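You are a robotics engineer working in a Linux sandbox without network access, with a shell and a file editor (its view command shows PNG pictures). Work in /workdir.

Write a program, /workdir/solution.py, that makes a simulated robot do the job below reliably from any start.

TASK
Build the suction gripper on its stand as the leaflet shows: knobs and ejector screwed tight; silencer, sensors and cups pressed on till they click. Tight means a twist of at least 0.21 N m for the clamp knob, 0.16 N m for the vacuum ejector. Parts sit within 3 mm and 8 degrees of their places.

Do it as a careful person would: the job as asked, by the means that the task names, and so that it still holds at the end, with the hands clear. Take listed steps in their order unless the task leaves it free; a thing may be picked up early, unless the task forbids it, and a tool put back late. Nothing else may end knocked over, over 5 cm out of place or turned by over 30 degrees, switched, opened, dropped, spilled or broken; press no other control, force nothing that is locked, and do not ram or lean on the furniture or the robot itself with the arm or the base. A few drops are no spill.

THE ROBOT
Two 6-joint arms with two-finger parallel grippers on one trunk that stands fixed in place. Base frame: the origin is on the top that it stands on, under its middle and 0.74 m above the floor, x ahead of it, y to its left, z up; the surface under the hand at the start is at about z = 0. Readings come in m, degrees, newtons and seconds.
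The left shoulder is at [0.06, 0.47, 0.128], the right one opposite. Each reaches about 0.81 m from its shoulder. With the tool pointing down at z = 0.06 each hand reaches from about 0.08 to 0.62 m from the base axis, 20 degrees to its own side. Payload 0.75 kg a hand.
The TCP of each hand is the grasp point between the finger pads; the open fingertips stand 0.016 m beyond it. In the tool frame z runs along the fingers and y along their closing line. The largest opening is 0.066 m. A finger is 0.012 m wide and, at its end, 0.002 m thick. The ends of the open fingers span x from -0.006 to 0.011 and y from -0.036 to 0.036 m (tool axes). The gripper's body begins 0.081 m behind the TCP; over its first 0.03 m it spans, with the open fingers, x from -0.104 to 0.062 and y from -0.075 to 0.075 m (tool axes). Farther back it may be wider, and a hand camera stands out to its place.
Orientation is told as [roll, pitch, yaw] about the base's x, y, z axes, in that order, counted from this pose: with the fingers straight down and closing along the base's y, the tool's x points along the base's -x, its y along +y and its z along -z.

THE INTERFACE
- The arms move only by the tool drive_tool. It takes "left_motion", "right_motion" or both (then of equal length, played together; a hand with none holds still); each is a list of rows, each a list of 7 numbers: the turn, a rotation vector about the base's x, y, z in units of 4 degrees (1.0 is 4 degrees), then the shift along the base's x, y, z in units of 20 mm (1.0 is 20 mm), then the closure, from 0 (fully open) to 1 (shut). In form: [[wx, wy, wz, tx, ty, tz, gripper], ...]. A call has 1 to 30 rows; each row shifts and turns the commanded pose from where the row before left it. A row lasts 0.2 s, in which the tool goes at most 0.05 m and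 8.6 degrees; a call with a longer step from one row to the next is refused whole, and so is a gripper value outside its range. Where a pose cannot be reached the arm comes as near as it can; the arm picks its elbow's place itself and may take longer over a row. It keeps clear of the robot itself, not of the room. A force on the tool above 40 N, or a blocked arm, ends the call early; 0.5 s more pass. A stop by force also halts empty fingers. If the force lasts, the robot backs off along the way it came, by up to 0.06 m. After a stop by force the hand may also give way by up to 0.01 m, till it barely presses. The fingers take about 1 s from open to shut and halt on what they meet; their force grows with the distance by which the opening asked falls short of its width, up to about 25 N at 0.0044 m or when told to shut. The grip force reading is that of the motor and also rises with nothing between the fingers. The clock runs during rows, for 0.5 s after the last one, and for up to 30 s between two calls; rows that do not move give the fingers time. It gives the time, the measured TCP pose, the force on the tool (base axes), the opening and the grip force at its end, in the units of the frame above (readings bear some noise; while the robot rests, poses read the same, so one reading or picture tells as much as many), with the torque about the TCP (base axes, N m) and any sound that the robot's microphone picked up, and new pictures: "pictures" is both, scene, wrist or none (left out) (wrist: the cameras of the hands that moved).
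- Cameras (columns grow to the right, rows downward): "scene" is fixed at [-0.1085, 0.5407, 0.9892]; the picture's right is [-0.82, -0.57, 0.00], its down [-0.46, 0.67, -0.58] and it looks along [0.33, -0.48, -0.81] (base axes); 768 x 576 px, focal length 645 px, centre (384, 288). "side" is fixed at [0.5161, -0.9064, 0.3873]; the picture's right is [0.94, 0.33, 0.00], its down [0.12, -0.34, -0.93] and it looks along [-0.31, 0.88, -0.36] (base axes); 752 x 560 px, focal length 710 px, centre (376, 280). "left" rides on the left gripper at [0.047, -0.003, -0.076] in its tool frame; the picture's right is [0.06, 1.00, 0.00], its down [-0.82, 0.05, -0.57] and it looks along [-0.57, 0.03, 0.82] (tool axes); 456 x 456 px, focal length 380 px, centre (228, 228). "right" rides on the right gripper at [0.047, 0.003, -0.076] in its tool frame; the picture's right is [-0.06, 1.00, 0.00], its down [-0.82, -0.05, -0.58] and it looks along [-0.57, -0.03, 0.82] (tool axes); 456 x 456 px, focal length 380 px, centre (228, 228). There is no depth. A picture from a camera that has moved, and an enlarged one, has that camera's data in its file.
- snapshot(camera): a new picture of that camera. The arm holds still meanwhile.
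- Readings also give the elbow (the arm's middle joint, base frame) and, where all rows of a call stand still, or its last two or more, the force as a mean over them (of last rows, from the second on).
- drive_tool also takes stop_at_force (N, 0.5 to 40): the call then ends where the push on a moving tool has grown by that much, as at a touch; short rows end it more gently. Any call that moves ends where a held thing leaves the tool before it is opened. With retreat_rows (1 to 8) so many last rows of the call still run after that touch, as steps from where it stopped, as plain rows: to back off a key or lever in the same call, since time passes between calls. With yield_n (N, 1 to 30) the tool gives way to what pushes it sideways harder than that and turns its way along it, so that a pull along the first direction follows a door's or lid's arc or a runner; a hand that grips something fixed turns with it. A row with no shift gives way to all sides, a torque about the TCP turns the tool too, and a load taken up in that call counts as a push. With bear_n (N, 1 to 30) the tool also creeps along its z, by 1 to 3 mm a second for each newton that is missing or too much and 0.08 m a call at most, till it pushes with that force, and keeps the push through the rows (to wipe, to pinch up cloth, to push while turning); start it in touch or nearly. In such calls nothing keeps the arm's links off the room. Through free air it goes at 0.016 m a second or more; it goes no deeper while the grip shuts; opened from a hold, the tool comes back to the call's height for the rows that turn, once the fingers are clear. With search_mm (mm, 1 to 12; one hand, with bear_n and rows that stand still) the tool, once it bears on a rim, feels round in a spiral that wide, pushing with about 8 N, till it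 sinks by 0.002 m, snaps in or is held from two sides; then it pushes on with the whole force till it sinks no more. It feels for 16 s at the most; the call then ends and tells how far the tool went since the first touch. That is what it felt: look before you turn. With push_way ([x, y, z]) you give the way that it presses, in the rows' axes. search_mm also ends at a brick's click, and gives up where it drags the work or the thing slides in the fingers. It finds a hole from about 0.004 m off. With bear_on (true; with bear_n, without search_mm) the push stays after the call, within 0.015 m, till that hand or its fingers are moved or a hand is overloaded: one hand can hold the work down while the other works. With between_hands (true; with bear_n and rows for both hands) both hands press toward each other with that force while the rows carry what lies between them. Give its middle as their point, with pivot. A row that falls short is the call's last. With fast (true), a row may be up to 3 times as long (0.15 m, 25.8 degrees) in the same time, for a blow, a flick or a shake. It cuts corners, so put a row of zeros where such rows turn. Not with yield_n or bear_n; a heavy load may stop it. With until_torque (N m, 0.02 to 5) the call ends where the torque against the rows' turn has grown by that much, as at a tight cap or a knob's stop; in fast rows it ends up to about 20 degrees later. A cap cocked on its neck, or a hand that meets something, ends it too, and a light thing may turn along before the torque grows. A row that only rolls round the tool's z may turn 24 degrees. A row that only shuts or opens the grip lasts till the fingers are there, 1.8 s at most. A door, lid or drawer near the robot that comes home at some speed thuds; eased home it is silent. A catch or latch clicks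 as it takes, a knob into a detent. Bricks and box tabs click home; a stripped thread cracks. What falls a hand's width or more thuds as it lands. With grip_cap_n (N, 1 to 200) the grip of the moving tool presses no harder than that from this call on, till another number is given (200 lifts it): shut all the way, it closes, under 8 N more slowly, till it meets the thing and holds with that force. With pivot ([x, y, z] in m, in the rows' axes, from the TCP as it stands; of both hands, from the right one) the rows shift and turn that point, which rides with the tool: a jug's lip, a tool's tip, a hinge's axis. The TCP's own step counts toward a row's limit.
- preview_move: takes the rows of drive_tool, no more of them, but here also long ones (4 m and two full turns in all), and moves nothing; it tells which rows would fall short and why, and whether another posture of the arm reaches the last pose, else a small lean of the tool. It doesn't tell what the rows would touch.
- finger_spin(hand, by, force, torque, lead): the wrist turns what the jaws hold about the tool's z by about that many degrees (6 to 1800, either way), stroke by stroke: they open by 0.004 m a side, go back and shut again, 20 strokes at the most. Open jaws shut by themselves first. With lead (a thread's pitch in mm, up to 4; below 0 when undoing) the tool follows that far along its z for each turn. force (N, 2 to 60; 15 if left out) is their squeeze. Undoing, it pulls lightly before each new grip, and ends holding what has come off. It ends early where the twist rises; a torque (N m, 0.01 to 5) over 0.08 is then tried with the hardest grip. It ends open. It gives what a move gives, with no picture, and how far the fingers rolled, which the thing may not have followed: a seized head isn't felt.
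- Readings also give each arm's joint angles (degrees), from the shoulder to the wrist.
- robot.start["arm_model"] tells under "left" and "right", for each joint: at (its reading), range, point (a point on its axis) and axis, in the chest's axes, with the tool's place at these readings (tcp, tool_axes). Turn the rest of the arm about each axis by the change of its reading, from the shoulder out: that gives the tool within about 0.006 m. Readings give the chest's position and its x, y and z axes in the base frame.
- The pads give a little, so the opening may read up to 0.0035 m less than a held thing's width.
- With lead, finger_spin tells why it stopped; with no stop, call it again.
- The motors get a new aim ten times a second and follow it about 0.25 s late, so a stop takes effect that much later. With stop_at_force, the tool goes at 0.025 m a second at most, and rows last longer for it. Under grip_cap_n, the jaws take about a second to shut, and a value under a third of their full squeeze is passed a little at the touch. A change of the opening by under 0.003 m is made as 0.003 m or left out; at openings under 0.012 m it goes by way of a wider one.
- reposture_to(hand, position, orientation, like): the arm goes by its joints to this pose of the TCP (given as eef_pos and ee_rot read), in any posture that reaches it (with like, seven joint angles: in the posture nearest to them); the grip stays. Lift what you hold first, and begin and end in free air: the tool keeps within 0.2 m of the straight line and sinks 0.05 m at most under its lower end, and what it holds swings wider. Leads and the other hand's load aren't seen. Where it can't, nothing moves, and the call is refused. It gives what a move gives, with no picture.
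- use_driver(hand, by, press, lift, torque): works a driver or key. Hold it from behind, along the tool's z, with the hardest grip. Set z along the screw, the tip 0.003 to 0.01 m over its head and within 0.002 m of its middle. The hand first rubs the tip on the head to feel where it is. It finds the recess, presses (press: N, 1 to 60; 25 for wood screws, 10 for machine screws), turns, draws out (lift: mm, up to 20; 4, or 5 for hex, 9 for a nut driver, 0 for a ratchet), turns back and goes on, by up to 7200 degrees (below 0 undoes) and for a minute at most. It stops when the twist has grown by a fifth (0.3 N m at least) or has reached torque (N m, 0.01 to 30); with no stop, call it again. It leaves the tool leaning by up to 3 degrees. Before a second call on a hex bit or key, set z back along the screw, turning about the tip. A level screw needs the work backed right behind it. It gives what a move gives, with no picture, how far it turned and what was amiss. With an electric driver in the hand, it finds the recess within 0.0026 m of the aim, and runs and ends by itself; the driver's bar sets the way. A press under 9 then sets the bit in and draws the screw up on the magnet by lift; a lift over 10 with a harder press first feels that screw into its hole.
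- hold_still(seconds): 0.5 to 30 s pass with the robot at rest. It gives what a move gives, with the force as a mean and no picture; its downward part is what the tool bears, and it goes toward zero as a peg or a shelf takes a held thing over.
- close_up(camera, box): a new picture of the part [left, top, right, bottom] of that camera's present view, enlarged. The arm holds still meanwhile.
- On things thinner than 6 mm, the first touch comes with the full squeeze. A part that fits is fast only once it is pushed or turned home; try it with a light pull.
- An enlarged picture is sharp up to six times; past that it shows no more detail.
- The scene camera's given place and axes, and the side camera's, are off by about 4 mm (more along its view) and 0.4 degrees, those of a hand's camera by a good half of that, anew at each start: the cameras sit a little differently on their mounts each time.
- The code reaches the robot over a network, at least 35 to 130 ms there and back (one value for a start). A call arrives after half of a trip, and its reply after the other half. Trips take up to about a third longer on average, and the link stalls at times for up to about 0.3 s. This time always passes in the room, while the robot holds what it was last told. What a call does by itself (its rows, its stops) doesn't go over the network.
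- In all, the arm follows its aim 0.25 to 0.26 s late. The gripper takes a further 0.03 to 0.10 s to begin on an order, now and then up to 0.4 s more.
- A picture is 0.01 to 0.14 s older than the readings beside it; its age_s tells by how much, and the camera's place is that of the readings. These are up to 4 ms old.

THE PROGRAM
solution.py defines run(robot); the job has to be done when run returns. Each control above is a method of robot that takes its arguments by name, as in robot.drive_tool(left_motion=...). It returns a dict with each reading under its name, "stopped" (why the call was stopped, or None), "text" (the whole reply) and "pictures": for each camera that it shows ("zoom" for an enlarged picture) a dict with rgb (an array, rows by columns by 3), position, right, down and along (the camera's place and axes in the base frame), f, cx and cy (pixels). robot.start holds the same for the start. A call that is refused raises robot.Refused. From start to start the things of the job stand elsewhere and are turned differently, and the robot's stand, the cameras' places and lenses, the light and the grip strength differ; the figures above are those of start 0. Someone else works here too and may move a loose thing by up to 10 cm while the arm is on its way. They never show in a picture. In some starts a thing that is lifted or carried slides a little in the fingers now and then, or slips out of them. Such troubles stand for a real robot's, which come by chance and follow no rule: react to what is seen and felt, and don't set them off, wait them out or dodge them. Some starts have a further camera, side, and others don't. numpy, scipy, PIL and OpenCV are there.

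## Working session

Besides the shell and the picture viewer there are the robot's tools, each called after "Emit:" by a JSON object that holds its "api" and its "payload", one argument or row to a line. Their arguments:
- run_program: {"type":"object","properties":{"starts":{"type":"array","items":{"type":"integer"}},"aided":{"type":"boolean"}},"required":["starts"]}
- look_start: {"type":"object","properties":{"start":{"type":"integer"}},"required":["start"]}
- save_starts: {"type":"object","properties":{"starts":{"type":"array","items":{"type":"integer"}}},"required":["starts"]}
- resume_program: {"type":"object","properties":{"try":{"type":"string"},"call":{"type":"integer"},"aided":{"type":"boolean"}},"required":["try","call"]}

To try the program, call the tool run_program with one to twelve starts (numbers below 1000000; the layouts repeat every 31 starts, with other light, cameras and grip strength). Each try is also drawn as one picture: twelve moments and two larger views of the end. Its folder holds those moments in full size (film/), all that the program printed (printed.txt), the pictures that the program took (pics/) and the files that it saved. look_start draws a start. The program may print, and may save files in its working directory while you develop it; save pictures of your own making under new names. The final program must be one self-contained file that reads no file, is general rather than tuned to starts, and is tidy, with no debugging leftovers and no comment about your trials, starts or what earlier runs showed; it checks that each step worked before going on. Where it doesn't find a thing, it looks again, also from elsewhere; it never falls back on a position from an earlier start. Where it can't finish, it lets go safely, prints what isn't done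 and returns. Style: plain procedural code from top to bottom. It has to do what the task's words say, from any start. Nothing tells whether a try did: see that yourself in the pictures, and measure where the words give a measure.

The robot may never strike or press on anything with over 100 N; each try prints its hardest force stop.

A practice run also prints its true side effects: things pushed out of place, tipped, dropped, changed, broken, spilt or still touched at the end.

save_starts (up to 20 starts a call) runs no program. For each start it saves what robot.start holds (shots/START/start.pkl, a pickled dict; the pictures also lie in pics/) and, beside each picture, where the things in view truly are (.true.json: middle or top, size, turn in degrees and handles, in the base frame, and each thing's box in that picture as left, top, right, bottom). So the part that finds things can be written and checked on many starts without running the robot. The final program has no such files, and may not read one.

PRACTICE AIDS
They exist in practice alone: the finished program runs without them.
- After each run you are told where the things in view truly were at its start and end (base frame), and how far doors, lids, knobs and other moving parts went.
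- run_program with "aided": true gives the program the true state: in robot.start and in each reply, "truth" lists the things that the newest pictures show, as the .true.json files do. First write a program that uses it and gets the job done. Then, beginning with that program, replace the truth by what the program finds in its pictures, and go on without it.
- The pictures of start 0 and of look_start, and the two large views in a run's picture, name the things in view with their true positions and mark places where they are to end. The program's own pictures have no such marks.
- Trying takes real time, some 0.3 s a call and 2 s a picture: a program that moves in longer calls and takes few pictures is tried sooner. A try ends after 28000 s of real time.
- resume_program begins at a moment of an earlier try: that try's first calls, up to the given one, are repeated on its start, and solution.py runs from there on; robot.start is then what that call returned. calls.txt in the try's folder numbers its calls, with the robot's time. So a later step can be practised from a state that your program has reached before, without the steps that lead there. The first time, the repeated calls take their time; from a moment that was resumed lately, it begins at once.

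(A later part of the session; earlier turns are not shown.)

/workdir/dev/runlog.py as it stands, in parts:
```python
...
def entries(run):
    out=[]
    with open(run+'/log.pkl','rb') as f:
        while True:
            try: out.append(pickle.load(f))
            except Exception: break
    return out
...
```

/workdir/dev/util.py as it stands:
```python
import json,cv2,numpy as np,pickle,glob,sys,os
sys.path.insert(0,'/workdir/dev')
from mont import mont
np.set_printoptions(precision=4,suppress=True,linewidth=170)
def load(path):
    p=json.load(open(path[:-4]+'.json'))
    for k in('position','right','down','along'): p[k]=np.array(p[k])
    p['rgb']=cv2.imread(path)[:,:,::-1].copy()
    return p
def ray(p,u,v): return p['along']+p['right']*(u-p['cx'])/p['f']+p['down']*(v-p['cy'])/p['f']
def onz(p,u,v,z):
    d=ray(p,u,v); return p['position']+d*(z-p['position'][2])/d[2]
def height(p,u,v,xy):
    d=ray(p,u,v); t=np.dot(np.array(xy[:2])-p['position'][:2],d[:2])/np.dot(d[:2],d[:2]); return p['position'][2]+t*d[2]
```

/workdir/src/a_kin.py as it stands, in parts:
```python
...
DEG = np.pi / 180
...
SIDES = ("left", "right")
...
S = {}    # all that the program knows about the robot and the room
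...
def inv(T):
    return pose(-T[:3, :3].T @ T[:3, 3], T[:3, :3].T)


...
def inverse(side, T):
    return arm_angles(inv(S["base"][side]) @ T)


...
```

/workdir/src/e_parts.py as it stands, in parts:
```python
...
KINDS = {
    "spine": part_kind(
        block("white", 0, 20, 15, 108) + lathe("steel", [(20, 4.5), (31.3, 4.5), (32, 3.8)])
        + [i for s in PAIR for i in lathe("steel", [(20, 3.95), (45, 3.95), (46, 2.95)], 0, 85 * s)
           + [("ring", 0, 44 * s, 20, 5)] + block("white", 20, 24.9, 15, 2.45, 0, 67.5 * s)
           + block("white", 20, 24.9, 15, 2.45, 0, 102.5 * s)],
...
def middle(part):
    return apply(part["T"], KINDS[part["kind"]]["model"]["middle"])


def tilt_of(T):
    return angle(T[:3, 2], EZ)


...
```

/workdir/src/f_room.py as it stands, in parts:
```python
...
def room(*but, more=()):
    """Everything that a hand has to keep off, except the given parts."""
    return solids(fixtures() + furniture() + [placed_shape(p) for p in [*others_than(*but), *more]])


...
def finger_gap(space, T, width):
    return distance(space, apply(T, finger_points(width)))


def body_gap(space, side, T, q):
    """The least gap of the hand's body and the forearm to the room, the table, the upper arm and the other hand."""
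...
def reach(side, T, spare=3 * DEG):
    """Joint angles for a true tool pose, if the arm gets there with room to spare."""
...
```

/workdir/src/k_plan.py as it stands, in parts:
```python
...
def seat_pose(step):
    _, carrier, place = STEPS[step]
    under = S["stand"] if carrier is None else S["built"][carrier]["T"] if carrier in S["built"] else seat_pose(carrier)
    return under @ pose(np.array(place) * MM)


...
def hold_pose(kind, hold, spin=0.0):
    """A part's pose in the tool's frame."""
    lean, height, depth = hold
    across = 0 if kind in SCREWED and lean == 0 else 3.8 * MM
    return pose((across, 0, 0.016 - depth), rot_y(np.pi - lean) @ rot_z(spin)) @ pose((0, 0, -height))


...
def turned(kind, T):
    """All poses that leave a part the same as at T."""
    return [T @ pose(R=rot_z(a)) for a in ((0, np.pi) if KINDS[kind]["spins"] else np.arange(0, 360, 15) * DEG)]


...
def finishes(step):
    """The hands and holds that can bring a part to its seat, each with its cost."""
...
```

Emit:
{"api": "run_program", "payload": {
  "starts": [4,1,2,3]
}}

```text
start 4: the program ran to its end; ended at 916 s after 468 calls; force stops 0; side effects: none; picture: runs/012_start4/film.png
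truly, at the start (base frame, m): tool spine middle [0.141, 0.166, 0.023], turned -96.0 degrees; cross arm middle [0.356, 0.445, 0.025], turned 104.0 degrees; stem spring middle [0.43, -0.295, 0.013], turned -7.0 degrees; stem spring middle [0.45, -0.22, 0.013], turned 83.0 degrees; cross arm middle [0.306, 0.289, 0.025], turned 95.0 degrees; stem spring middle [0.393, 0.08, 0.013], turned 17.0 degrees; stem spring middle [0.39, -0.233, 0.013], turned 142.0 degrees; clamp knob middle [0.459, 0.287, 0.01], turned 54.0 degrees; pan sensor middle [0.391, -0.052, 0.008], turned 60.0 degrees; suction cup middle [0.287, -0.232, 0.026], turned -82.0 degrees; suction cup middle [0.157, -0.342, 0.012], turned -71.0 degrees; clamp knob middle [0.344, 0.53, 0.01], turned 110.0 degrees; pan sensor middle [0.454, -0.107, 0.008], turned -113.0 degrees; suction cup middle [0.26, 0.064, 0.024], turned 88.0 degrees; suction cup middle [0.251, -0.008, 0.024], turned -154.0 degrees; vacuum ejector middle [0.432, 0.164, 0.014], turned -83.0 degrees
truly, at the end (base frame, m): tool spine middle [0.27, 0.11, 0.059], turned -91.0 degrees; cross arm middle [0.271, 0.195, 0.081], turned 90.0 degrees; stem spring middle [0.43, -0.295, 0.013], turned -7.0 degrees; stem spring middle [0.45, -0.22, 0.013], turned 83.0 degrees; cross arm middle [0.269, 0.025, 0.081], turned 91.0 degrees; stem spring middle [0.393, 0.08, 0.013], turned 17.0 degrees; stem spring middle [0.39, -0.233, 0.013], turned 142.0 degrees; clamp knob middle [0.271, 0.195, 0.078], turned 53.0 degrees; pan sensor middle [0.145, -0.025, 0.008], turned -150.0 degrees; suction cup middle [0.287, -0.232, 0.026], turned -82.0 degrees; suction cup middle [0.157, -0.342, 0.012], turned -71.0 degrees; clamp knob middle [0.269, 0.025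, 0.078], turned 31.0 degrees; pan sensor middle [0.454, -0.107, 0.008], turned -113.0 degrees; suction cup middle [0.261, 0.063, 0.024], turned 87.0 degrees; suction cup middle [0.159, 0.047, 0.013], turned 31.0 degrees; vacuum ejector middle [0.27, 0.11, 0.075], turned 69.0 degrees

start 1: the program ran to its end; ended at 785 s after 518 calls; force stops 0; side effects: none; picture: runs/012_start1/film.png
truly, at the start (base frame, m): tool spine middle [0.089, 0.173, 0.023], turned -112.0 degrees; cross arm middle [0.395, 0.141, 0.025], turned 56.0 degrees; stem spring middle [0.267, -0.187, 0.013], turned -131.0 degrees; stem spring middle [0.377, -0.208, 0.013], turned -179.0 degrees; cross arm middle [0.232, 0.324, 0.025], turned -2.0 degrees; stem spring middle [0.316, -0.309, 0.027], turned 126.0 degrees; stem spring middle [0.319, -0.489, 0.013], turned 55.0 degrees; clamp knob middle [0.25, 0.128, 0.01], turned -150.0 degrees; pan sensor middle [0.312, -0.203, 0.008], turned -22.0 degrees; suction cup middle [0.27, -0.082, 0.024], turned -98.0 degrees; suction cup middle [0.36, -0.08, 0.024], turned -27.0 degrees; clamp knob middle [0.296, 0.254, 0.01], turned 83.0 degrees; pan sensor middle [0.535, -0.447, 0.008], turned -26.0 degrees; suction cup middle [0.446, -0.395, 0.012], turned -2.0 degrees; suction cup middle [0.509, -0.31, 0.012], turned 165.0 degrees; vacuum ejector middle [0.178, -0.32, 0.014], turned -137.0 degrees
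truly, at the end (base frame, m): tool spine middle [0.32, -0.04, 0.059], turned 90.0 degrees; cross arm middle [0.319, 0.045, 0.081], turned 90.0 degrees; stem spring middle [0.267, -0.187, 0.013], turned -131.0 degrees; stem spring middle [0.377, -0.208, 0.013], turned -179.0 degrees; cross arm middle [0.148, 0.0, 0.025], turned 30.0 degrees; stem spring middle [0.316, -0.309, 0.027], turned 126.0 degrees; stem spring middle [0.319, -0.489, 0.013], turned 55.0 degrees; clamp knob middle [0.25, 0.128, 0.01], turned -150.0 degrees; pan sensor middle [0.187, -0.122, 0.008], turned -150.0 degrees; suction cup middle [0.27, -0.082, 0.024], turned -98.0 degrees; suction cup middle [0.359, -0.08, 0.024], turned -26.0 degrees; clamp knob middle [0.296, 0.254, 0.01], turned 83.0 degrees; pan sensor middle [0.535, -0.447, 0.008], turned -26.0 degrees; suction cup middle [0.446, -0.395, 0.012], turned -2.0 degrees; suction cup middle [0.509, -0.31, 0.012], turned 165.0 degrees; vacuum ejector middle [0.178, -0.32, 0.014], turned -137.0 degrees

start 2: the program ran to its end; ended at 964 s after 614 calls; force stops 0; side effects: none; picture: runs/012_start2/film.png
truly, at the start (base frame, m): tool spine middle [0.403, 0.414, 0.023], turned -171.0 degrees; cross arm middle [0.068, 0.257, 0.025], turned -167.0 degrees; stem spring middle [0.389, -0.282, 0.013], turned -76.0 degrees; stem spring middle [0.191, -0.465, 0.013], turned -31.0 degrees; cross arm middle [0.234, 0.198, 0.025], turned -97.0 degrees; stem spring middle [0.295, -0.143, 0.008], turned -166.0 degrees; stem spring middle [0.175, -0.129, 0.013], turned -71.0 degrees; clamp knob middle [0.359, 0.174, 0.01], turned -146.0 degrees; pan sensor middle [0.353, -0.123, 0.008], turned -59.0 degrees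; suction cup middle [0.257, 0.059, 0.024], turned 114.0 degrees; suction cup middle [0.457, -0.316, 0.012], turned -25.0 degrees; clamp knob middle [0.332, 0.318, 0.01], turned -168.0 degrees; pan sensor middle [0.382, -0.04, 0.008], turned 33.0 degrees; suction cup middle [0.301, -0.464, 0.012], turned -28.0 degrees; suction cup middle [0.296, -0.235, 0.026], turned -6.0 degrees; vacuum ejector middle [0.148, -0.008, 0.014], turned 160.0 degrees
truly, at the end (base frame, m): tool spine middle [0.27, 0.01, 0.059], turned 89.0 degrees; cross arm middle [0.272, 0.096, 0.081], turned -90.0 degrees; stem spring middle [0.389, -0.282, 0.013], turned -76.0 degrees; stem spring middle [0.191, -0.465, 0.013], turned -31.0 degrees; cross arm middle [0.269, -0.074, 0.081], turned 90.0 degrees; stem spring middle [0.295, -0.143, 0.008], turned -166.0 degrees; stem spring middle [0.175, -0.129, 0.013], turned -71.0 degrees; clamp knob middle [0.134, 0.039, 0.01], turned 120.0 degrees; pan sensor middle [0.353, -0.123, 0.008], turned -59.0 degrees; suction cup middle [0.258, 0.059, 0.024], turned 114.0 degrees; suction cup middle [0.457, -0.316, 0.012], turned -25.0 degrees; pan sensor middle [0.391, -0.06, 0.008], turned 180.0 degrees; suction cup middle [0.301, -0.464, 0.012], turned -28.0 degrees; suction cup middle [0.296, -0.235, 0.026], turned -6.0 degrees; vacuum ejector middle [0.153, -0.078, 0.014], turned 120.0 degrees; exhaust silencer middle [0.217, -0.223, 0.023], turned -121.0 degrees

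start 3: the program ran to its end; ended at 705 s after 442 calls; force stops 0; side effects: none; picture: runs/012_start3/film.png
truly, at the start (base frame, m): tool spine middle [0.099, 0.212, 0.023], turned -16.0 degrees; cross arm middle [0.179, 0.358, 0.025], turned 166.0 degrees; stem spring middle [0.346, 0.098, 0.025], turned -11.0 degrees; stem spring middle [0.317, -0.006, 0.025], turned 144.0 degrees; cross arm middle [0.371, 0.289, 0.025], turned -176.0 degrees; stem spring middle [0.433, -0.366, 0.013], turned -85.0 degrees; stem spring middle [0.216, -0.168, 0.013], turned 66.0 degrees; clamp knob middle [0.457, 0.169, 0.01], turned 64.0 degrees; pan sensor middle [0.159, -0.029, 0.008], turned -56.0 degrees; suction cup middle [0.192, -0.238, 0.012], turned 46.0 degrees; suction cup middle [0.382, -0.426, 0.012], turned 62.0 degrees; clamp knob middle [0.484, 0.258, 0.01], turned 6.0 degrees; pan sensor middle [0.439, -0.219, 0.008], turned -119.0 degrees; suction cup middle [0.162, -0.165, 0.012], turned -154.0 degrees; suction cup middle [0.224, -0.355, 0.012], turned 175.0 degrees; vacuum ejector middle [0.472, 0.108, 0.014], turned -37.0 degrees
truly, at the end (base frame, m): tool spine middle [0.32, 0.06, 0.059], turned -89.0 degrees; cross arm middle [0.179, 0.358, 0.025], turned 166.0 degrees; stem spring middle [0.099, 0.022, 0.013], turned 68.0 degrees; stem spring middle [0.162, -0.099, 0.013], turned 111.0 degrees; cross arm middle [0.318, 0.144, 0.081], turned -89.0 degrees; stem spring middle [0.433, -0.366, 0.013], turned -85.0 degrees; stem spring middle [0.216, -0.168, 0.013], turned 66.0 degrees; clamp knob middle [0.457, 0.169, 0.01], turned 64.0 degrees; pan sensor middle [0.159, -0.029, 0.008], turned -56.0 degrees; suction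 cup middle [0.192, -0.238, 0.012], turned 46.0 degrees; suction cup middle [0.382, -0.426, 0.012], turned 62.0 degrees; clamp knob middle [0.484, 0.258, 0.01], turned 6.0 degrees; pan sensor middle [0.439, -0.219, 0.008], turned -119.0 degrees; suction cup middle [0.162, -0.165, 0.012], turned -154.0 degrees; suction cup middle [0.224, -0.355, 0.012], turned 175.0 degrees; vacuum ejector middle [0.472, 0.108, 0.014], turned -37.0 degrees
```

```bash
cd /workdir; grep -v -E "^ *[0-9]+ +[0-9.]+ (feel|seat|at|back|closer|grasp|checkpoint|STOPPED)" runs/012_start4/notes.txt | cut -c1-260 | tail -n +18
```

```text
  39  123.3 === STEP 0 spine cpu 7.755
  39  123.3 plan cup right 0 0.009 4.69 [0.13, -0.12, 0.0]
  42  133.7 examine cup [260.67, 69.29, 24.08] 2.814 merit 0.979 agree 0.974 moved [-0.39, -0.48, 0.02]
  52  144.6 gripped 21.5 32.1 [-0.26, 0.76, -0.39]
  54  147.8 plan cup right 0 0.009 5.02 [0.13, -0.04, 0.0]
  56  150.9 examine cup [252.62, -3.14, 23.81] 0.585 merit 0.991 agree 0.969 moved [-0.19, -0.08, -0.13]
  65  160.7 gripped 21.8 31.3 [-0.48, -2.27, -1.19]
  67  164.7 plan sensor right 70 0.005 8.85 [0.137, 0.003, 0.008]
  69  168.0 examine sensor [393.41, -45.7, 8.49] 90.092 merit 0.707 agree 0.929 moved [-0.19, 1.17, 0.98]
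  76  176.1 gripped 14.5 32.2 [-0.06, -0.72, -0.37]
  81  183.7 down [0.48, -1.25, -0.05] [0.2, -0.2, 8.2]
  83  187.6 plan cup right 0 0.009 4.68 [0.13, -0.12, 0.0]
  85  193.1 examine cup [261.12, 69.03, 23.86] 1.01 merit 0.966 agree 0.933 moved [-0.01, 0.18, -0.33]
  95  203.5 gripped 22.1 32.3 [-0.62, 0.26, -1.81]
  97  207.1 plan spine right -30 0.008 2.77 False
  98  209.2 examine spine [141.04, 169.76, 22.66] 0.153 merit 0.623 agree 0.891 moved [-0.73, -0.3, -0.38]
 104  216.0 gripped 29.7 31.7 [-0.05, 0.09, 0.49]
 113  236.1 pushed 6 [0.49, 0.62, -0.18] [0.8, 2.2, 5.7] right joints allow a turn about the tool's z of: [200.0, -140.0] | the right tool went since the first touch: [-0.0005, -0.0009, -0.0092] | stopped in row 2 (right hand): it sank and bears again, or is h
 113  236.1 seen [0.28, 0.1, 0.11] 0.235
 115  239.4 inspect 0.893 [-0.12, 0.11, 0.17] [0.1, 0.11, -0.05]
 115  239.4 === STEP 1 cross arm cpu 19.44
 115  239.4 plan cross arm left 0 0.006 4.73 [0.33, 0.4, 0.0]
 117  246.7 examine cross arm [354.35, 450.73, 25.56] 0.325 merit 0.905 agree 0.864 moved [1.02, -0.37, -0.07]
 126  255.7 gripped 25.4 32.4 [-1.98, 0.11, -1.69]
 131  261.7 down [-0.66, -0.23, 0.63] [-1.2, 0.9, 8.3]
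 133  264.7 plan cross arm left 0 0.006 1.45 False
 134  265.7 examine cross arm [329.79, 400.53, 25.57] 0.272 merit 0.841 agree 0.853 moved [-0.21, 0.53, 0.07]
 139  271.3 gripped 25.4 32.4 [0.93, -0.5, 1.33]
 145  298.6 pushed 6 [-0.1, -1.84, 1.57] [2.3, 3.5, 8.5] left joints allow a turn about the tool's z of: [220.0, -120.0] | the left tool went since the first touch: [0.0004, -0.0013, 0.0]
 145  298.6 seen [0.23, -0.75, 1.89] 0.357
 147  301.4 inspect 0.86 [-0.48, -0.88, -0.33] [0.2, -0.09, 0.53]
 147  301.4 === STEP 2 cross arm cpu 20.711
 147  301.4 plan cross arm left 0 0.006 1.79 False
 148  303.1 examine cross arm [305.94, 294.89, 25.48] 0.1 merit 0.908 agree 0.867 moved [-0.18, -0.66, 0.71]
 158  313.2 gripped 25.4 31.4 [-0.63, 0.78, -0.81]
 165  330.3 pushed 6 [0.64, -0.13, -0.57] [-3.4, 4.8, -1.8] left joints allow a turn about the tool's z of: [230.0, -110.0] | the left tool went since the first touch: [-0.0003, 0.001, -0.0116] | stopped in row 2 (left hand): it sank and bears again, or is hel
 165  330.3 seen [1.08, -0.24, -0.26] 0.581
 167  333.2 inspect 0.792 [0.62, -0.02, 0.18] [-0.04, -0.11, -0.4]
 167  333.2 === STEP 3 knob cpu 21.446
 167  333.2 plan knob left 0 0.008 1.19 False
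 169  336.4 examine knob [458.85, 293.87, 10.43] 0.313 merit 0.704 agree 0.622 moved [0.01, -0.13, 0.25]
 178  345.1 gripped 28.7 32.4 [-0.65, 0.99, -0.25]
 188  373.5 pushed 6 [0.4, -0.46, 6.65] [-7.7, 8.2, 11.5] left joints allow a turn about the tool's z of: [170.0, -170.0] | the left tool went since the first touch: [-0.0001, 0.0, -0.0002]
 189  373.5 seen [0.3, -0.37, 7.55] 0.187
 190  375.9 roll 165.419 7.07 [1.38, -1.55, 6.79] 28.7 -0.008
 197  387.8 roll 296.387 6.206 [1.44, -0.32, 5.86] 29.0 -0.041
 204  399.3 roll 298.731 5.335 [2.23, -0.69, 5.32] 28.7 -0.021
 211  412.2 roll 297.383 4.467 [2.1, -0.41, 5.16] 28.1 0.001
 218  423.6 roll 299.222 3.594 [2.76, -0.74, 2.71] 28.1 0.003
 225  435.9 roll 298.036 2.725 [1.68, -0.61, 2.37] 28.1 -0.047
 232  448.9 roll 298.237 1.855 [1.28, 0.34, 1.59] 28.1 -0.0
 239  461.0 roll 229.318 1.186 [-0.13, -1.21, 1.88] 28.1 0.367
 245  469.7 tighten 4.727 True 28.1 0.04
 248  472.7 inspect 0.275 [-0.44, 0.0, 1.09] [0.05, -0.46, 3.68]
 248  472.7 === STEP 4 knob cpu 22.613
 263  525.9 plan knob left 0 0.008 1.16 False
 265  531.9 examine knob [342.32, 535.16, 10.71] 0.439 merit 0.832 agree 0.757 moved [-0.28, 0.9, 0.57]
 274  541.0 gripped 28.7 32.4 [-0.72, -0.15, 0.14]
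 282  569.0 pushed 6 [2.77, -0.78, 7.08] [-5.0, 3.9, 2.0] left joints allow a turn about the tool's z of: [170.0, -170.0] | the left tool went since the first touch: [0.0024, 0.0, -0.0002]
 283  569.0 seen [0.14, -0.7, 7.26] 0.165
 284  571.4 roll 161.977 6.79 [3.01, -1.08, 6.68] 28.7 0.01
 291  583.2 roll 298.676 5.919 [1.95, -0.69, 7.56] 29.0 -0.066
 298  594.9 roll 298.174 5.049 [0.9, -0.3, 5.53] 29.0 -0.02
 305  607.6 roll 298.503 4.179 [0.71, -0.81, 3.44] 28.7 -0.045
 312  620.0 roll 298.339 3.309 [-0.21, 0.37, 2.53] 28.7 -0.037
 319  632.1 roll 298.025 2.439 [0.89, -0.31, 1.07] 28.7 -0.046
 326  643.7 roll 299.265 1.566 [1.18, -0.44, 1.37] 28.1 -0.043
 333  655.0 roll 235.933 0.878 [5.05, 0.53, 0.77] 28.4 0.463
 340  666.1 tighten 6.892 True 28.1 0.071
 343  669.2 inspect 0.311 [0.64, 0.23, 0.02] [-0.0, -1.33, 4.7]
 343  669.2 === STEP 5 ejector cpu 27.295
 343  669.2 plan ejector left 40 0.008 6.56 [0.41, 0.16, 0.0]
 347  683.2 examine ejector [433.6, 170.9, 14.34] 89.79 merit 0.782 agree 0.627 moved [0.55, -0.55, 0.95]
 356  692.6 gripped 26.7 32.0 [1.47, -0.2, 1.85]
 361  703.4 down [0.32, 0.06, -0.06] [-5.0, 3.5, 5.1]
 363  706.4 plan ejector left 0 0.011 1.14 False
 365  711.9 examine ejector [409.48, 160.35, 18.35] 0.397 merit 0.766 agree 0.539 moved [-0.49, 0.15, -0.74]
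 375  722.4 gripped 27.1 31.9 [0.18, 0.05, 0.91]
 387  739.3 pushed 6 [0.42, -0.22, 5.44] [-0.5, 0.4, -1.3] left joints allow a turn about the tool's z of: [170.0, -180.0] | the left tool went since the first touch: [-0.0024, 0.0021, -0.0059] | stopped in row 2 (left hand): it sank and bears again, or is hel
 388  739.3 seen [0.11, -0.23, 5.49] 0.626
 389  741.5 roll 155.945 5.039 [-0.07, 0.04, 5.24] 27.1 -0.042
 396  753.5 roll 297.663 4.171 [-0.3, 0.41, 4.54] 26.7 -0.052
 403  765.2 roll 298.022 3.302 [1.29, -1.09, 3.3] 26.7 -0.004
 410  777.3 roll 298.939 2.43 [0.32, -0.4, 1.92] 26.7 -0.033
 417  789.4 roll 298.124 1.56 [0.89, -0.89, 1.96] 26.7 0.01
 424  799.6 roll 94.13 1.286 [-3.78, -0.03, 1.71] 26.7 0.248
 431  808.4 tighten 6.5 True 27.1 0.014
 434  811.2 inspect 0.668 [0.03, -0.03, 0.42] [0.25, -0.13, 0.0]
 434  811.2 === STEP 6 silencer cpu 29.366
 468  915.8 TROUBLE no hand can take the silencer
 468  915.8 TROUBLE no hand can take the silencer
 468  915.8 TROUBLE no hand can take the silencer
 468  915.8 Traceback (most recent call last):
  File "solution.py", line 2021, in run
    build(step)
    ~~~~~^^^^^^
  File "solution.py", line 1982, in build
    raise RuntimeError("the %s could not be built in" % STEPS[step][0])
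RuntimeError: the silencer could not be built in
```

```bash
cd /workdir; cat > dev/n.sh <<'E'
#!/bin/bash
# brief notes of a run
grep -v -E "^ *[0-9]+ +[0-9.]+ (feel|seat|at|back|closer|grasp|checkpoint|roll|STOPPED drive_tool stopped in row [0-9]+ .[a-z]+ hand.: (it sank|the torque))" /workdir/runs/$1/notes.txt | sed -E 's/(left|right) joints allow[^|]*\|//; s/the (left|right) tool went since the first touch/went/; s/stopped in row 2 \((left|right) hand\): //' | cut -c1-${2:-170}
E
chmod +x dev/n.sh; head -18 runs/012_start4/notes.txt | cut -c1-100; dev/n.sh 012_start1 | tail -n +18 | head -70
```

```text
  39  123.3 cross arm [305.08, 294.25, 25.52] 0.458 0.779
  39  123.3 cross arm [353.33, 451.1, 25.63] 0.334 0.888
  39  123.3 cup [261.06, 69.77, 24.06] 0.648 0.784
  39  123.3 knob [458.33, 293.22, 10.32] 0.264 0.758
  39  123.3 spring [394.25, 86.57, 12.98] 0.272 0.919
  39  123.3 cup [252.8, -3.06, 23.95] 0.661 0.917
  39  123.3 spine [141.77, 170.06, 23.04] 0.078 0.742
  39  123.3 cup [290.66, -225.17, 25.96] 0.094 0.949
  39  123.3 sensor [393.61, -46.88, 7.51] 89.742 0.662
  39  123.3 sensor [457.86, -100.85, 7.49] 90.018 0.586
  39  123.3 spring [393.5, -225.38, 12.99] 0.09 0.934
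  39  123.3 spring [434.08, -287.19, 12.95] 0.106 0.951
  39  123.3 spring [453.57, -211.84, 13.0] 0.137 0.933
  39  123.3 cup [161.76, -337.03, 11.99] 0.1 0.911
  39  123.3 silencer [298.5, 174.56, 20.57] 90.004 0.821
  39  123.3 ejector [432.03, 169.12, 13.46] 90.195 0.74
  39  123.3 knob [340.09, 533.03, 9.99] 0.105 0.792
  39  123.3 checkpoint
  47  146.4 === STEP 0 spine cpu 13.286
  47  146.4 plan cup right 0 0.009 4.78 [0.15, -0.02, 0.0]
  50  157.6 examine cup [362.04, -81.51, 23.99] 0.123 merit 0.995 agree 0.982 moved [0.06, -0.1, 0.04]
  59  166.9 gripped 21.2 33.6 [0.95, 0.26, 0.67]
  61  170.0 plan sensor right -60 0.005 8.99 [0.203, -0.143, 0.008]
  63  174.8 examine sensor [312.42, -204.0, 8.6] 89.934 merit 0.65 agree 0.96 moved [-0.1, 0.66, 1.19]
  72  183.3 gripped 14.9 33.0 [0.08, 1.78, 0.29]
  77  190.2 down [1.06, 1.47, -0.3] [-2.7, -4.6, 8.5]
  79  193.1 plan spine left 30 0.008 7.24 [0.11, 0.14, 0.0]
  81  203.9 examine spine [93.01, 173.78, 23.28] 0.045 merit 0.429 agree 0.831 moved [-0.41, 0.31, 0.03]
  84  211.6 plan spine left 0 0.008 1.45 False
  85  215.0 examine spine [93.2, 174.06, 23.57] 0.01 merit 0.621 agree 0.826 moved [-0.05, 0.71, -0.0]
  94  223.6 gripped 29.6 33.0 [-0.11, -0.09, 0.36]
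 105  246.6 pushed 6 [0.22, -1.11, 8.84] [1.2, -3.8, 2.3]  went: [-0.0002, 0.0015, -0.0011] | it sank and bears again, or is held from two sides; the commanded pose is no
 105  246.6 seen [0.2, -1.69, 8.97] 0.747
 111  270.2 pushed 6 [0.06, -1.74, -0.93] [-1.6, -2.0, 9.2]  went: [0.0002, 0.0, -0.0011]
 111  270.2 seen [0.29, -0.85, -0.07] 0.402
 113  274.0 inspect 0.855 [-0.6, 0.6, 0.29] [-0.1, 0.18, -0.0]
 113  274.0 === STEP 1 cross arm cpu 24.085
 113  274.0 plan cross arm left 0 0.006 1.46 False
 115  281.5 examine cross arm [398.32, 139.83, 25.3] 0.081 merit 0.659 agree 0.827 moved [0.27, 0.11, -0.06]
 124  290.4 gripped 25.4 33.1 [-0.34, 0.95, 0.16]
 130  316.8 pushed 6 [-1.28, -0.65, 0.52] [1.0, -2.6, 8.2]  went: [-0.0013, -0.0005, -0.0004]
 130  316.8 seen [0.02, -0.58, 0.52] 1.207
 132  320.6 inspect 0.831 [0.29, 0.76, -0.88] [-0.29, 0.09, 0.15]
 132  320.6 === STEP 2 cross arm cpu 24.729
 132  320.6 plan cross arm left 0 0.006 4.84 [0.25, 0.2, 0.0]
 133  324.6 examine cross arm [236.15, 324.03, 25.62] 0.201 merit 0.679 agree 0.865 moved [-0.21, 1.21, 0.12]
 138  330.2 gripped 25.4 33.4 [0.45, 0.14, 1.33]
 143  337.6 down [0.49, 0.45, 0.07] [-1.3, 0.5, 8.9]
 145  340.5 plan cross arm left 0 0.006 6.11 [0.15, 0.02, 0.0]
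 146  341.6 examine cross arm [249.65, 199.65, 25.32] 0.147 merit 0.678 agree 0.862 moved [0.06, -0.56, -0.23]
 155  350.4 gripped 25.4 33.1 [0.68, -1.72, 0.52]
 160  360.2 down [-1.38, -0.11, 0.46] [0.6, 3.2, 4.6]
 162  363.9 plan cross arm left 0 0.006 5.33 [0.19, 0.0, 0.0]
 163  365.6 examine cross arm [151.3, 20.28, 25.11] 0.102 merit 0.834 agree 0.842 moved [-0.37, -0.17, 0.01]
 168  371.6 gripped 25.4 32.9 [-0.81, -0.2, 0.39]
 173  378.0 down [-0.0, -0.77, 0.41] [-0.5, 3.2, 2.0]
 175  381.3 plan cross arm left 0 0.006 5.45 [0.19, 0.0, 0.0]
 176  382.9 examine cross arm [190.27, 0.95, 25.18] 0.198 merit 0.666 agree 0.84 moved [0.27, -0.19, -0.25]
 186  392.7 gripped 25.4 32.9 [0.34, -1.67, 2.41]
 191  398.2 down [-0.55, -1.11, 0.24] [-0.1, 2.7, 2.1]
 193  401.5 plan cross arm left 15 0.005 4.93 [0.15, 0.0, 0.0]
 194  403.4 examine cross arm [190.67, 1.04, 25.32] 0.089 merit 0.663 agree 0.834 moved [-0.02, -0.2, -0.04]
 202  411.4 gripped 25.4 32.8 [0.45, 0.33, -1.2]
 207  417.4 down [-0.76, -0.75, 0.19] [-1.5, 6.2, 4.4]
 209  421.1 plan cross arm left 0 0.006 4.8 [0.15, 0.0, 0.0]
 210  423.0 examine cross arm [150.66, 0.93, 25.04] 0.135 merit 0.665 agree 0.838 moved [-0.0, -0.19, -0.23]
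 218  430.9 gripped 25.4 32.9 [0.21, 1.17, 0.0]
 223  437.3 down [0.15, -0.11, 0.77] [0.3, 1.4, 7.7]
 225  441.0 plan cross arm left 0 0.006 4.79 [0.15, 0.0, 0.0]
 226  442.6 examine cross arm [149.95, 0.2, 25.14] 0.105 merit 0.841 agree 0.854 moved [0.06, -0.24, -0.01]
 235  451.4 gripped 25.4 32.3 [1.17, -0.86, 1.25]
 240  456.9 down [-0.67, -0.84, 0.48] [-1.4, 6.8, 3.4]
 242  460.6 plan cross arm left 0 0.006 4.79 [0.15, 0.0, 0.0]
 243  462.3 examine cross arm [150.41, 1.34, 24.99] 0.104 merit 0.669 agree 0.847 moved [-0.06, -0.25, -0.22]
 253  471.6 gripped 25.4 32.8 [0.73, -0.05, 1.04]
 258  477.3 down [-0.13, -0.12, 0.33] [0.7, -0.3, 5.6]
 260  481.1 TROUBLE the cross arm could not be picked up
 260  481.1 plan cross arm left 0 0.006 4.79 [0.15, 0.0, 0.0]
 261  482.7 examine cross arm [149.86, 0.29, 25.18] 0.185 merit 0.835 agree 0.842 moved [0.05, -0.17, -0.0]
 266  488.5 gripped 25.4 32.8 [0.45, -0.12, 0.39]
 271  494.0 down [0.12, -0.04, 0.25] [-0.4, 2.7, 6.3]
 273  497.7 plan cross arm left 0 0.006 4.79 [0.15, 0.0, 0.0]
 274  499.4 examine cross arm [149.99, 0.75, 24.97] 0.138 merit 0.663 agree 0.835 moved [0.16, 0.34, -0.45]
 283  508.4 gripped 25.4 32.9 [0.75, 0.21, -0.71]
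 288  514.1 down [1.16, 0.6, 0.62] [-1.5, 3.6, 3.3]
 290  517.8 plan cross arm left 0 0.006 4.79 [0.15, 0.0, 0.0]
 291  519.5 examine cross arm [148.76, -0.25, 24.78] 0.128 merit 0.844 agree 0.856 moved [-0.11, 0.01, -0.52]
 300  528.6 gripped 25.4 32.9 [-0.06, 0.07, -1.66]
```

```bash
cd /workdir; cat > dev/cp.py <<'E'
from runlog import *
import sys
def note(*a): pass
def load(path):
    st,n=pickle.load(open(path,'rb')); S.clear(); S.update(st); S['reply']=st['last']; return n
def show(p): return p and '%s%+d/%d%s(%.1f)'%(p['side'][0],round(p['hold'][0]/DEG),p['hold'][2]*1000,'>%d,%d,t%d'%(*(p['spot'][:2,3]*100),tilt_of(p['spot'])/DEG) if 'spot' in p else '',p['cost'])
def parts():
    for p in S['parts']: print(p['kind'],(middle(p)*1000).round(),round(tilt_of(p['T'])/DEG),round(p['merit'],2),p['seated'])
E
ls runs/012_start1 runs/012_start2 runs/012_start3 runs/012_start4 | grep cp_ | tr '\n' ' '; cd dev; PYTHONPATH=. python3 - <<'E'
import os; os.chdir('/workdir')
from cp import *
load('runs/012_start1/cp_132.pkl'); parts(); print(S['stand'][:3,3], {s:S['offsets'][s]/DEG for s in SIDES},{s:S['at'][s][:3,3] for s in SIDES})
print([(round(c,2),s,round(h[0]/DEG)) for c,s,h in finishes(2)])
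for side in SIDES:
  for T in turned('cross arm',seat_pose(2)):
    for hold in KINDS['cross arm']['holds']:
        G=T@inv(hold_pose('cross arm',hold)); q=inverse(side,G)
        print(side,round(hold[0]/DEG),None if q is None else (q/DEG).round(),reach(side,G) is not None,q is not None and (body_gap(room(),side,G,q),finger_gap(room(),G,0.035)))
E
```

```text
cp_111.pkl cp_113.pkl cp_130.pkl cp_132.pkl cp_47.pkl cp_518.pkl cp_165.pkl cp_167.pkl cp_184.pkl cp_186.pkl cp_207.pkl cp_209.pkl cp_230.pkl cp_289.pkl cp_49.pkl cp_614.pkl cp_105.pkl cp_107.pkl cp_34.pkl cp_442.pkl cp_86.pkl cp_88.pkl cp_113.pkl cp_115.pkl cp_145.pkl cp_147.pkl cp_165.pkl cp_167.pkl cp_189.pkl cp_248.pkl cp_283.pkl cp_343.pkl cp_388.pkl cp_39.pkl cp_434.pkl cp_468.pkl Traceback (most recent call last):
  File "<stdin>", line 2, in <module>
  File "/workdir/dev/cp.py", line 1, in <module>
    from runlog import *
  File "/workdir/dev/runlog.py", line 1, in <module>
    from util import *
  File "/workdir/dev/util.py", line 1, in <module>
    import json,cv2,numpy as np,pickle,glob,sys,os
ModuleNotFoundError: No module named 'cv2'
```

```bash
cd /workdir; dev/n.sh 012_start2 | tail -n +18 | head -75 | cut -c1-130; dev/n.sh 012_start3 | grep -E "STEP|plan|TROU|STOP" | head -24
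```

```text
  49  169.1 plan cup left 0 0.009 4.68 [0.27, 0.26, 0.0]
  51  176.1 examine cup [254.18, 58.65, 23.89] 0.784 merit 0.985 agree 0.965 moved [-0.44, -0.13, 0.01]
  60  185.2 gripped 21.4 30.2 [0.53, -1.27, 0.72]
  62  188.4 plan ejector left 45 0.008 7.42 [0.13, 0.04, 0.0]
  64  196.1 examine ejector [145.15, -9.2, 13.83] 89.734 merit 0.81 agree 0.648 moved [0.58, -0.56, 0.46]
  73  204.5 gripped 26.9 30.2 [-0.04, 2.09, -4.3]
  74  205.9 TROUBLE the ejector cannot be set down
  79  211.9 down [-0.7, 0.9, 0.05] [0.5, 1.5, 1.8]
  81  214.6 plan ejector left -90 0.008 9.3 [0.166, -0.07, 0.014]
  84  226.8 examine ejector [131.09, -2.11, 13.93] 89.636 merit 0.83 agree 0.677 moved [0.07, 0.52, 0.48]
  90  233.4 gripped 26.5 29.7 [-0.27, 0.32, 0.3]
  95  243.6 down [-0.18, 0.22, 1.03] [0.9, -3.4, 7.2]
  97  246.5 plan sensor right 90 0.005 9.31 [0.39, -0.033, 0.008]
 100  259.1 examine sensor [379.24, -39.86, 8.19] 89.932 merit 0.609 agree 0.929 moved [-0.26, 0.55, 0.97]
 108  267.5 gripped 14.6 29.9 [-1.06, -1.37, 0.02]
 113  274.9 down [-0.88, 0.51, -0.1] [1.7, 1.3, 7.1]
 115  277.8 plan cup right 0 0.009 4.71 [0.09, -0.12, 0.0]
 117  282.4 examine cup [255.22, 59.09, 23.61] 0.828 merit 0.984 agree 0.956 moved [0.13, 0.21, -0.59]
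 127  292.9 gripped 21.8 30.2 [0.13, 0.64, -0.72]
 129  296.0 plan spine left -15 0.008 5.84 [0.11, -0.14, 0.0]
 131  303.8 examine spine [398.57, 413.86, 23.15] 0.283 merit 0.606 agree 0.84 moved [-0.15, 0.3, 0.37]
 140  312.1 gripped 29.6 30.0 [-0.07, 0.41, 0.11]
 146  324.5 down [-0.66, -0.53, 0.02] [0.6, 0.2, -2.1]
 148  327.4 plan spine left -15 0.008 1.68 False
 149  328.6 examine spine [110.94, -138.51, 22.97] 0.487 merit 0.588 agree 0.814 moved [0.94, 1.49, -0.03]
 155  335.3 gripped 29.6 30.5 [0.24, 1.11, -0.14]
 165  355.6 pushed 6 [-0.88, -0.83, 0.1] [-1.1, 3.1, -1.9]  went: [-0.0038, 0.002, -0.0102] | it sank and bears again, or is held 
 165  355.6 seen [-0.8, -0.59, 0.31] 0.724
 167  358.7 inspect 0.806 [-0.15, -0.27, 0.61] [-0.06, -0.09, -0.35]
 167  358.7 === STEP 1 cross arm cpu 30.857
 167  358.7 plan cross arm left 0 0.006 1.46 False
 168  361.4 examine cross arm [64.6, 257.25, 25.58] 0.102 merit 0.681 agree 0.869 moved [-1.11, -0.28, 0.13]
 177  370.2 gripped 25.5 30.0 [0.27, -0.76, 0.69]
 184  398.5 pushed 6 [1.63, 0.14, 1.18] [-6.5, 1.7, 9.8]  went: [0.0019, 0.0003, 0.0]
 184  398.5 seen [0.49, -0.03, 1.6] 0.522
 186  401.5 inspect 0.8 [0.37, 0.37, -0.73] [0.17, 0.02, -0.7]
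 186  401.5 === STEP 2 cross arm cpu 31.537
 186  401.5 plan cross arm left 15 0.005 2.06 False
 187  403.1 examine cross arm [230.29, 197.84, 25.46] 0.197 merit 0.646 agree 0.802 moved [-0.48, -0.49, 0.25]
 196  412.1 gripped 25.5 29.3 [0.04, -1.69, 1.48]
 207  436.5 pushed 6 [-1.75, 0.94, 2.18] [-0.8, 1.9, 1.1]  went: [-0.0022, 0.0033, -0.0225] | it sank and bears again, or is held 
 207  436.5 seen [-1.93, 0.81, 2.46] 2.325
 209  439.6 inspect 0.805 [-0.43, -0.03, -0.29] [0.16, 0.34, -0.72]
 209  439.6 === STEP 3 knob cpu 32.261
 209  439.6 plan knob left 0 0.008 1.14 False
 212  447.3 examine knob [328.41, 318.47, 10.19] 0.376 merit 0.82 agree 0.747 moved [0.59, 0.82, -0.02]
 217  453.2 gripped 28.9 30.2 [0.13, 0.32, 0.24]
 229  467.1 pushed 6 [-0.27, -0.5, 7.7] [1.7, -1.0, 1.3]  went: [-0.0001, 0.0008, -0.0054] | it sank and bears again, or is held f
 230  467.1 seen [-0.44, -0.27, 7.94] 0.604
 286  563.1 tighten 10.111 True 28.2 0.008
 289  565.9 inspect 0.292 [0.05, -0.57, -0.18] [-0.59, -0.24, 3.64]
 289  565.9 === STEP 4 knob cpu 33.361
 289  565.9 plan knob left 0 0.008 4.94 [0.33, 0.2, 0.0]
 292  574.8 examine knob [355.71, 174.31, 10.12] 0.312 merit 0.882 agree 0.82 moved [0.48, 0.66, 0.09]
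 299  582.2 gripped 28.9 29.8 [-0.13, -0.17, 0.2]
 304  588.8 down [1.25, -1.13, 0.18] [-3.5, 3.5, 6.5]
 306  591.5 plan knob left 0 0.008 5.37 [0.09, 0.1, 0.0]
 308  592.9 examine knob [329.1, 201.08, 10.24] 0.298 merit 0.617 agree 0.685 moved [-0.29, -0.11, 0.21]
 317  601.9 gripped 28.9 30.2 [0.18, 0.39, 0.14]
 322  610.2 down [-0.84, -0.02, -0.16] [-0.2, 0.7, 11.7]
 324  614.0 plan knob left 25 0.006 6.27 [0.09, -0.14, 0.0]
 326  619.5 plan knob left 0 0.008 6.24 [0.07, -0.1, 0.0]
 328  622.4 examine knob [91.74, 100.07, 10.24] 0.057 merit 0.74 agree 0.679 moved [0.54, 0.55, 0.14]
 337  631.2 gripped 28.9 29.3 [0.18, -0.12, 0.43]
 338  632.6 TROUBLE no clear way for the left arm
 343  640.4 down [0.2, 0.44, 0.19] [-0.3, -0.1, 9.5]
 345  643.4 plan knob left -25 0.006 8.52 [0.11, -0.14, 0.0]
 347  646.8 examine knob [130.79, 60.18, 10.1] 0.174 merit 0.815 agree 0.752 moved [0.6, 0.68, 0.13]
 357  656.5 gripped 28.9 30.1 [-1.01, -0.42, 0.43]
 362  663.7 down [0.67, 0.5, 0.62] [-0.5, 5.5, 5.2]
 364  667.5 plan knob left -25 0.006 5.52 [0.13, 0.04, 0.0]
 366  669.2 examine knob [110.16, -139.65, 9.82] 0.181 merit 0.687 agree 0.768 moved [0.04, 0.41, 0.36]
 372  675.9 gripped 28.9 30.5 [-1.12, 1.42, -0.21]
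 378  690.0 down [0.68, 0.39, 0.18] [1.3, -2.7, 7.6]
 380  692.7 plan knob left 0 0.008 4.98 [0.13, 0.04, 0.0]
  34  108.2 === STEP 0 spine cpu 7.198
  34  108.2 plan spring right 0 0.009 5.77 [0.17, -0.1, 0.0]
  51  139.0 plan spring right -20 0.009 5.57 [0.11, 0.02, 0.0]
  66  164.9 plan spine left 30 0.008 2.33 False
  70  180.3 plan spine left 0 0.008 1.27 False
  88  215.3 === STEP 1 cross arm cpu 15.171
  88  215.3 plan cross arm left 0 0.006 1.54 False
 107  259.4 === STEP 2 cross arm cpu 15.989
 107  259.4 plan cross arm left 0 0.006 1.57 False
 121  280.3 plan cross arm left 0 0.006 1.57 False
 135  298.8 plan cross arm left 0 0.006 1.57 False
 149  317.4 plan cross arm left 0 0.006 1.57 False
 163  336.0 plan cross arm left 0 0.006 1.57 False
 177  354.3 plan cross arm left 0 0.006 1.57 False
 191  372.9 plan cross arm left 0 0.006 1.57 False
 205  391.6 plan cross arm left 0 0.006 1.57 False
 218  408.8 TROUBLE the cross arm could not be picked up
 219  410.5 plan cross arm left 0 0.006 1.57 False
 233  428.7 plan cross arm left 0 0.006 1.57 False
 247  447.5 plan cross arm left 0 0.006 1.57 False
 261  466.0 plan cross arm left 0 0.006 1.57 False
 275  484.5 plan cross arm left 0 0.006 1.57 False
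 289  503.3 plan cross arm left 0 0.006 1.57 False
 303  521.8 plan cross arm left 0 0.006 1.57 False
```

```bash
cd /workdir; sed -n '/^ 107 /,/^ 135 /p' runs/012_start3/notes.txt | cut -c1-150 | head -30; cat > dev/t1.py <<'E'
from cp import *
load('runs/012_start1/cp_132.pkl'); parts(); print(S['stand'][:3,3], {s:(S['offsets'][s]/DEG).round(1) for s in SIDES},{s:S['at'][s][:3,3] for s in SIDES})
print([(round(c,2),s,round(h[0]/DEG)) for c,s,h in finishes(2)])
for side in SIDES:
  for T in turned('cross arm',seat_pose(2)):
    for hold in KINDS['cross arm']['holds']:
        G=T@inv(hold_pose('cross arm',hold)); q=inverse(side,G)
        print(side,round(hold[0]/DEG),None if q is None else (q/DEG).round(),reach(side,G) is not None,q is not None and (body_gap(room(),side,G,q),finger_gap(room(),G,0.035)))
E
python3 dev/t1.py
```

```text
 107  259.4 inspect 0.872 [-1.22, 0.03, -1.52] [-0.24, 0.41, 1.19]
 107  259.4 checkpoint
 107  259.4 === STEP 2 cross arm cpu 15.989
 107  259.4 plan cross arm left 0 0.006 1.57 False
 108  263.5 examine cross arm [187.47, 357.88, 25.19] 0.127 merit 0.846 agree 0.861 moved [-1.65, -1.4, -0.15]
 109  264.6 closer 0.846 [0.04, -0.22, -0.29] (np.float64(0.75), np.float64(1.0))
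 117  273.9 grasp miss [1.27, -1.18, -27.61] [-1.8, 0.7, 2.9]
 118  275.3 gripped 0.0 14.8 [1.07, -0.52, -26.71]
 121  280.3 plan cross arm left 0 0.006 1.57 False
 122  282.1 examine cross arm [186.98, 358.12, 25.35] 0.104 merit 0.676 agree 0.86 moved [0.26, 0.11, -0.16]
 123  283.2 closer 0.84 [0.12, -0.21, -0.39] (np.float64(0.5), np.float64(1.0))
 131  292.2 grasp miss [1.14, 0.21, -26.68] [-0.9, -0.3, 1.7]
 132  293.6 gripped 0.0 13.5 [1.13, -0.08, -26.29]
 135  298.8 plan cross arm left 0 0.006 1.57 False
cup [272. -83.  24.] 0 0.92 False
cup [ 509. -312.   12.] 0 0.95 False
cup [ 445. -397.   12.] 0 0.94 False
spring [ 378. -209.   13.] 0 0.94 False
spring [ 268. -187.   13.] 0 0.95 False
cross arm [236. 323.  25.] 0 0.92 False
knob [300. 253.  10.] 0 0.82 False
sensor [ 188. -122.    7.] 90 0.96 False
spring [ 317. -490.   13.] 0 0.93 False
spring [ 315. -309.   27.] 0 0.92 False
ejector [ 178. -320.   13.] 90 0.77 False
sensor [ 535. -450.    8.] 90 0.62 False
knob [255. 129.  12.] 54 0.42 False
cross arm [322.  46.  81.] 0 0.66 True
spine [321. -40.  59.] 0 0.62 True
[ 0.3218 -0.0408  0.    ] {'left': array([-0.5, -0.2, -0.1,  0.4, -1.7,  1.5]), 'right': array([-0.8,  0.1,  0.3,  1.2,  0.2, -3.6])} {'left': array([0.3216, 0.051 , 0.1268]), 'right': array([ 0.3267, -0.508 ,  0.2694])}
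[]
left 0 None False False
left -15 None False False
left 15 None False False
left -30 None False False
left 30 None False False
left 0 None False False
left -15 None False False
left 15 None False False
left -30 None False False
left 30 None False False
right 0 [52. 20. 93.  0. 68. 53.] True (np.float64(-0.01271752435092334), -0.0008999999999999978)
right -15 [ 59.  15. 101. -15.  57.  66.] True (np.float64(-0.012246212634003092), -0.0007857104180917286)
right 15 [47. 27. 83. 11. 81. 45.] True (np.float64(-0.010382124932981865), -0.0007857104180917433)
right -30 [ 65.  13. 109. -35.  51.  86.] True (np.float64(-0.004717609852441018), -0.0009641016151377458)
right 30 [43. 35. 73. 20. 95. 41.] True (np.float64(-0.0019267424494876229), -0.0009641016151377504)
right 0 [  53.   19.   94.    0.   67. -126.] True (np.float64(-0.012771020172996542), -0.0008999999999999978)
right -15 [  48.   26.   85.   12.   81. -135.] True (np.float64(-0.01244097159977968), -0.0007857104180917294)
right 15 [  60.   14.  102.  -15.   57. -112.] True (np.float64(-0.010098748060549098), -0.0007857104180917286)
right -30 [  43.   34.   75.   21.   94. -139.] True (np.float64(-0.0050595113269344405), -0.0009641016151377573)
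right 30 [ 66.  13. 110. -36.  51. -92.] True (np.float64(-0.0015122140878166268), -0.0009641016151377597)
```

```bash
cd /workdir; cat > dev/txt.py <<'E'
from runlog import *
import sys,re
run,a,b=sys.argv[1],int(sys.argv[2]),int(sys.argv[3])
for e in entries('runs/'+run):
    if e[0]=='call' and a<=e[1]<=b:
        k=e[3]; side='left' if 'left_motion' in k else 'right'
        print(e[1],e[2],{x:(len(v) if 'motion' in x else np.round(v,2).tolist() if x=='push_way' else v) for x,v in k.items()},(e[5][side][:3,3]*1000).round(1),e[4].get(side+'_joint angles'),e[4].get(side+'_force'),e[4].get(side+'_grip_width'),' | '.join(l for l in e[4]['text'].split('\n') if not re.match(r'(left_|right_|chest|clock|truth|left joints|right joints)',l))[:300])
E
python3 dev/txt.py 012_start3 108 118; for r in 1 2 3 4; do python3 dev/txt.py 012_start$r 0 999 | sed -E 's/.*\] [0-9.]+ //' | sed -E 's/[0-9.-]+/N/g' | cut -c1-200; done | sort | uniq -c | sort -rn | head -20
```

```text
108 drive_tool {'left_motion': 17, 'pictures': 'wrist'} [187.8 353.5  86.3] [41.1, -30.0, 0.0, 146.1, 2.3, 66.0, -64.7] [2.9, -2.7, 0.3] 0.0656 
109 drive_tool {'left_motion': 5, 'pictures': 'wrist'} [186.5 354.1  69.6] [41.3, -27.7, 0.0, 148.3, 2.3, 62.2, -64.6] [0.7, 0.7, 2.4] 0.0406 left hand out of reach, approached as far as the arm can: row 2 (row 2: the arm would meet the robot's body; short by 0.007 m and 0.0 degrees)
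110 drive_tool {'left_motion': 9} [186.3 354.3  47.9] [41.3, -25.0, 0.0, 151.3, 2.3, 55.8, -64.6] [-0.5, -0.1, 2.4] 0.0406 left hand out of reach, approached as far as the arm can: row 7 (row 7: the arm would meet the robot's body; short by 0.004 m and 0.0 degrees)
111 drive_tool {'left_motion': 3} [186.2 354.4  47.8] [41.3, -25.0, 0.0, 151.4, 2.4, 55.8, -64.6] [0.2, -0.7, 2.5] 0.0406 left hand out of reach, approached as far as the arm can: row 2 (row 2: the arm would meet the robot's body; short by 0.004 m and 0.0 degrees)
112 drive_tool {'left_motion': 4} [186.1 354.5  47.7] [41.3, -25.0, 0.0, 151.4, 2.4, 55.8, -64.6] [-0.8, -1.5, 3.4] 0.0406 left hand out of reach, approached as far as the arm can: row 1 (row 1: the arm would meet the robot's body; short by 0.005 m and 0.0 degrees)
113 drive_tool {'left_motion': 8} [186.  354.6  47.5] [41.3, -25.0, 0.0, 151.4, 2.4, 55.8, -64.6] [-0.7, -1.4, 2.3] 0.0406 left hand out of reach, approached as far as the arm can: row 2 (row 2: the arm would meet the robot's body; short by 0.003 m and 0.0 degrees)
114 drive_tool {'left_motion': 8} [185.6 354.9  47.3] [41.3, -25.0, 0.0, 151.4, 2.4, 55.7, -64.6] [-0.4, 0.1, 2.6] 0.0406 left hand out of reach, approached as far as the arm can: row 3 (row 3: the arm would meet the robot's body; short by 0.004 m and 0.0 degrees)
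115 drive_tool {'left_motion': 7} [185.5 355.   47.2] [41.3, -25.0, 0.0, 151.5, 2.4, 55.7, -64.6] [0.3, -0.5, 1.2] 0.0406 left hand out of reach, approached as far as the arm can: row 2 (row 2: the arm would meet the robot's body; short by 0.004 m and 0.0 degrees)
116 drive_tool {'left_motion': 7} [185.5 355.1  47.1] [41.3, -25.0, 0.0, 151.5, 2.4, 55.7, -64.6] [-0.2, 1.0, 2.6] 0.0406 left hand out of reach, approached as far as the arm can: row 2 (row 2: the arm would meet the robot's body; short by 0.004 m and 0.0 degrees)
117 drive_tool {'left_motion': 7} [185.4 355.1  47. ] [41.3, -25.0, 0.0, 151.5, 2.4, 55.7, -64.6] [-1.8, 0.7, 2.9] 0.0406 left hand out of reach, approached as far as the arm can: row 2 (row 2: the arm would meet the robot's body; short by 0.004 m and 0.0 degrees)
118 drive_tool {'left_motion': 1} [185.6 354.5  46.1] [41.3, -24.8, 0.0, 151.5, 2.4, 55.4, -64.4] [0.8, -0.2, 0.1] 0.0 
   1747 
    215 left hand out of reach, approached as far as the arm can: row N (row N: the arm would meet the robot's body; short by N m and N degrees)
     41 N close_up {'camera': 'left', 'box': [N, N, N, N]} [ N N  N] None None None N times; it has an f, cx and cy of its own
      8 stopped in row N (left hand): the torque grew by the amount asked; the commanded pose is now the measured one
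      7 the left tool went since the first touch: [N, N, N] | stopped in row N (left hand): it sank and bears again, or is held from two sides; the commanded pose is now the measured one
      7 the left tool went since the first touch: [N, N, N]
      3 N close_up {'camera': 'right', 'box': [N, N, N, N]} [N  N  N] None None None N times; it has an f, cx and cy of its own
      2 N snapshot {'camera': 'scene'} [ N  N  N] None None None taken
      2 N close_up {'camera': 'right', 'box': [N, N, N, N]} [N N  N] None None None N times; it has an f, cx and cy of its own
      2 N close_up {'camera': 'right', 'box': [N, N, N, N]} [N  N N] None None None N times; it has an f, cx and cy of its own
      1 the right tool went since the first touch: [N, N, N] | stopped in row N (right hand): it sank and bears again, or is held from two sides; the commanded pose is now the measured one
      1 N snapshot {'camera': 'scene'} [ N N  N] None None None taken
      1 N snapshot {'camera': 'scene'} [ N N  N ] None None None taken
      1 N close_up {'camera': 'right', 'box': [N, N, N, N]} [N N N] None None None N times; it has an f, cx and cy of its own
      1 N close_up {'camera': 'right', 'box': [N, N, N, N]} [N   N N] None None None N times; it has an f, cx and cy of its own
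      1 N close_up {'camera': 'right', 'box': [N, N, N, N]} [ N N   N] None None None N times; it has an f, cx and cy of its own
      1 N close_up {'camera': 'left', 'box': [N, N, N, N]} [ N N  N ] None None None N times; it has an f, cx and cy of its own
      1 N close_up {'camera': 'left', 'box': [N, N, N, N]} [ N  N  N] None None None N times; it has an f, cx and cy of its own
```

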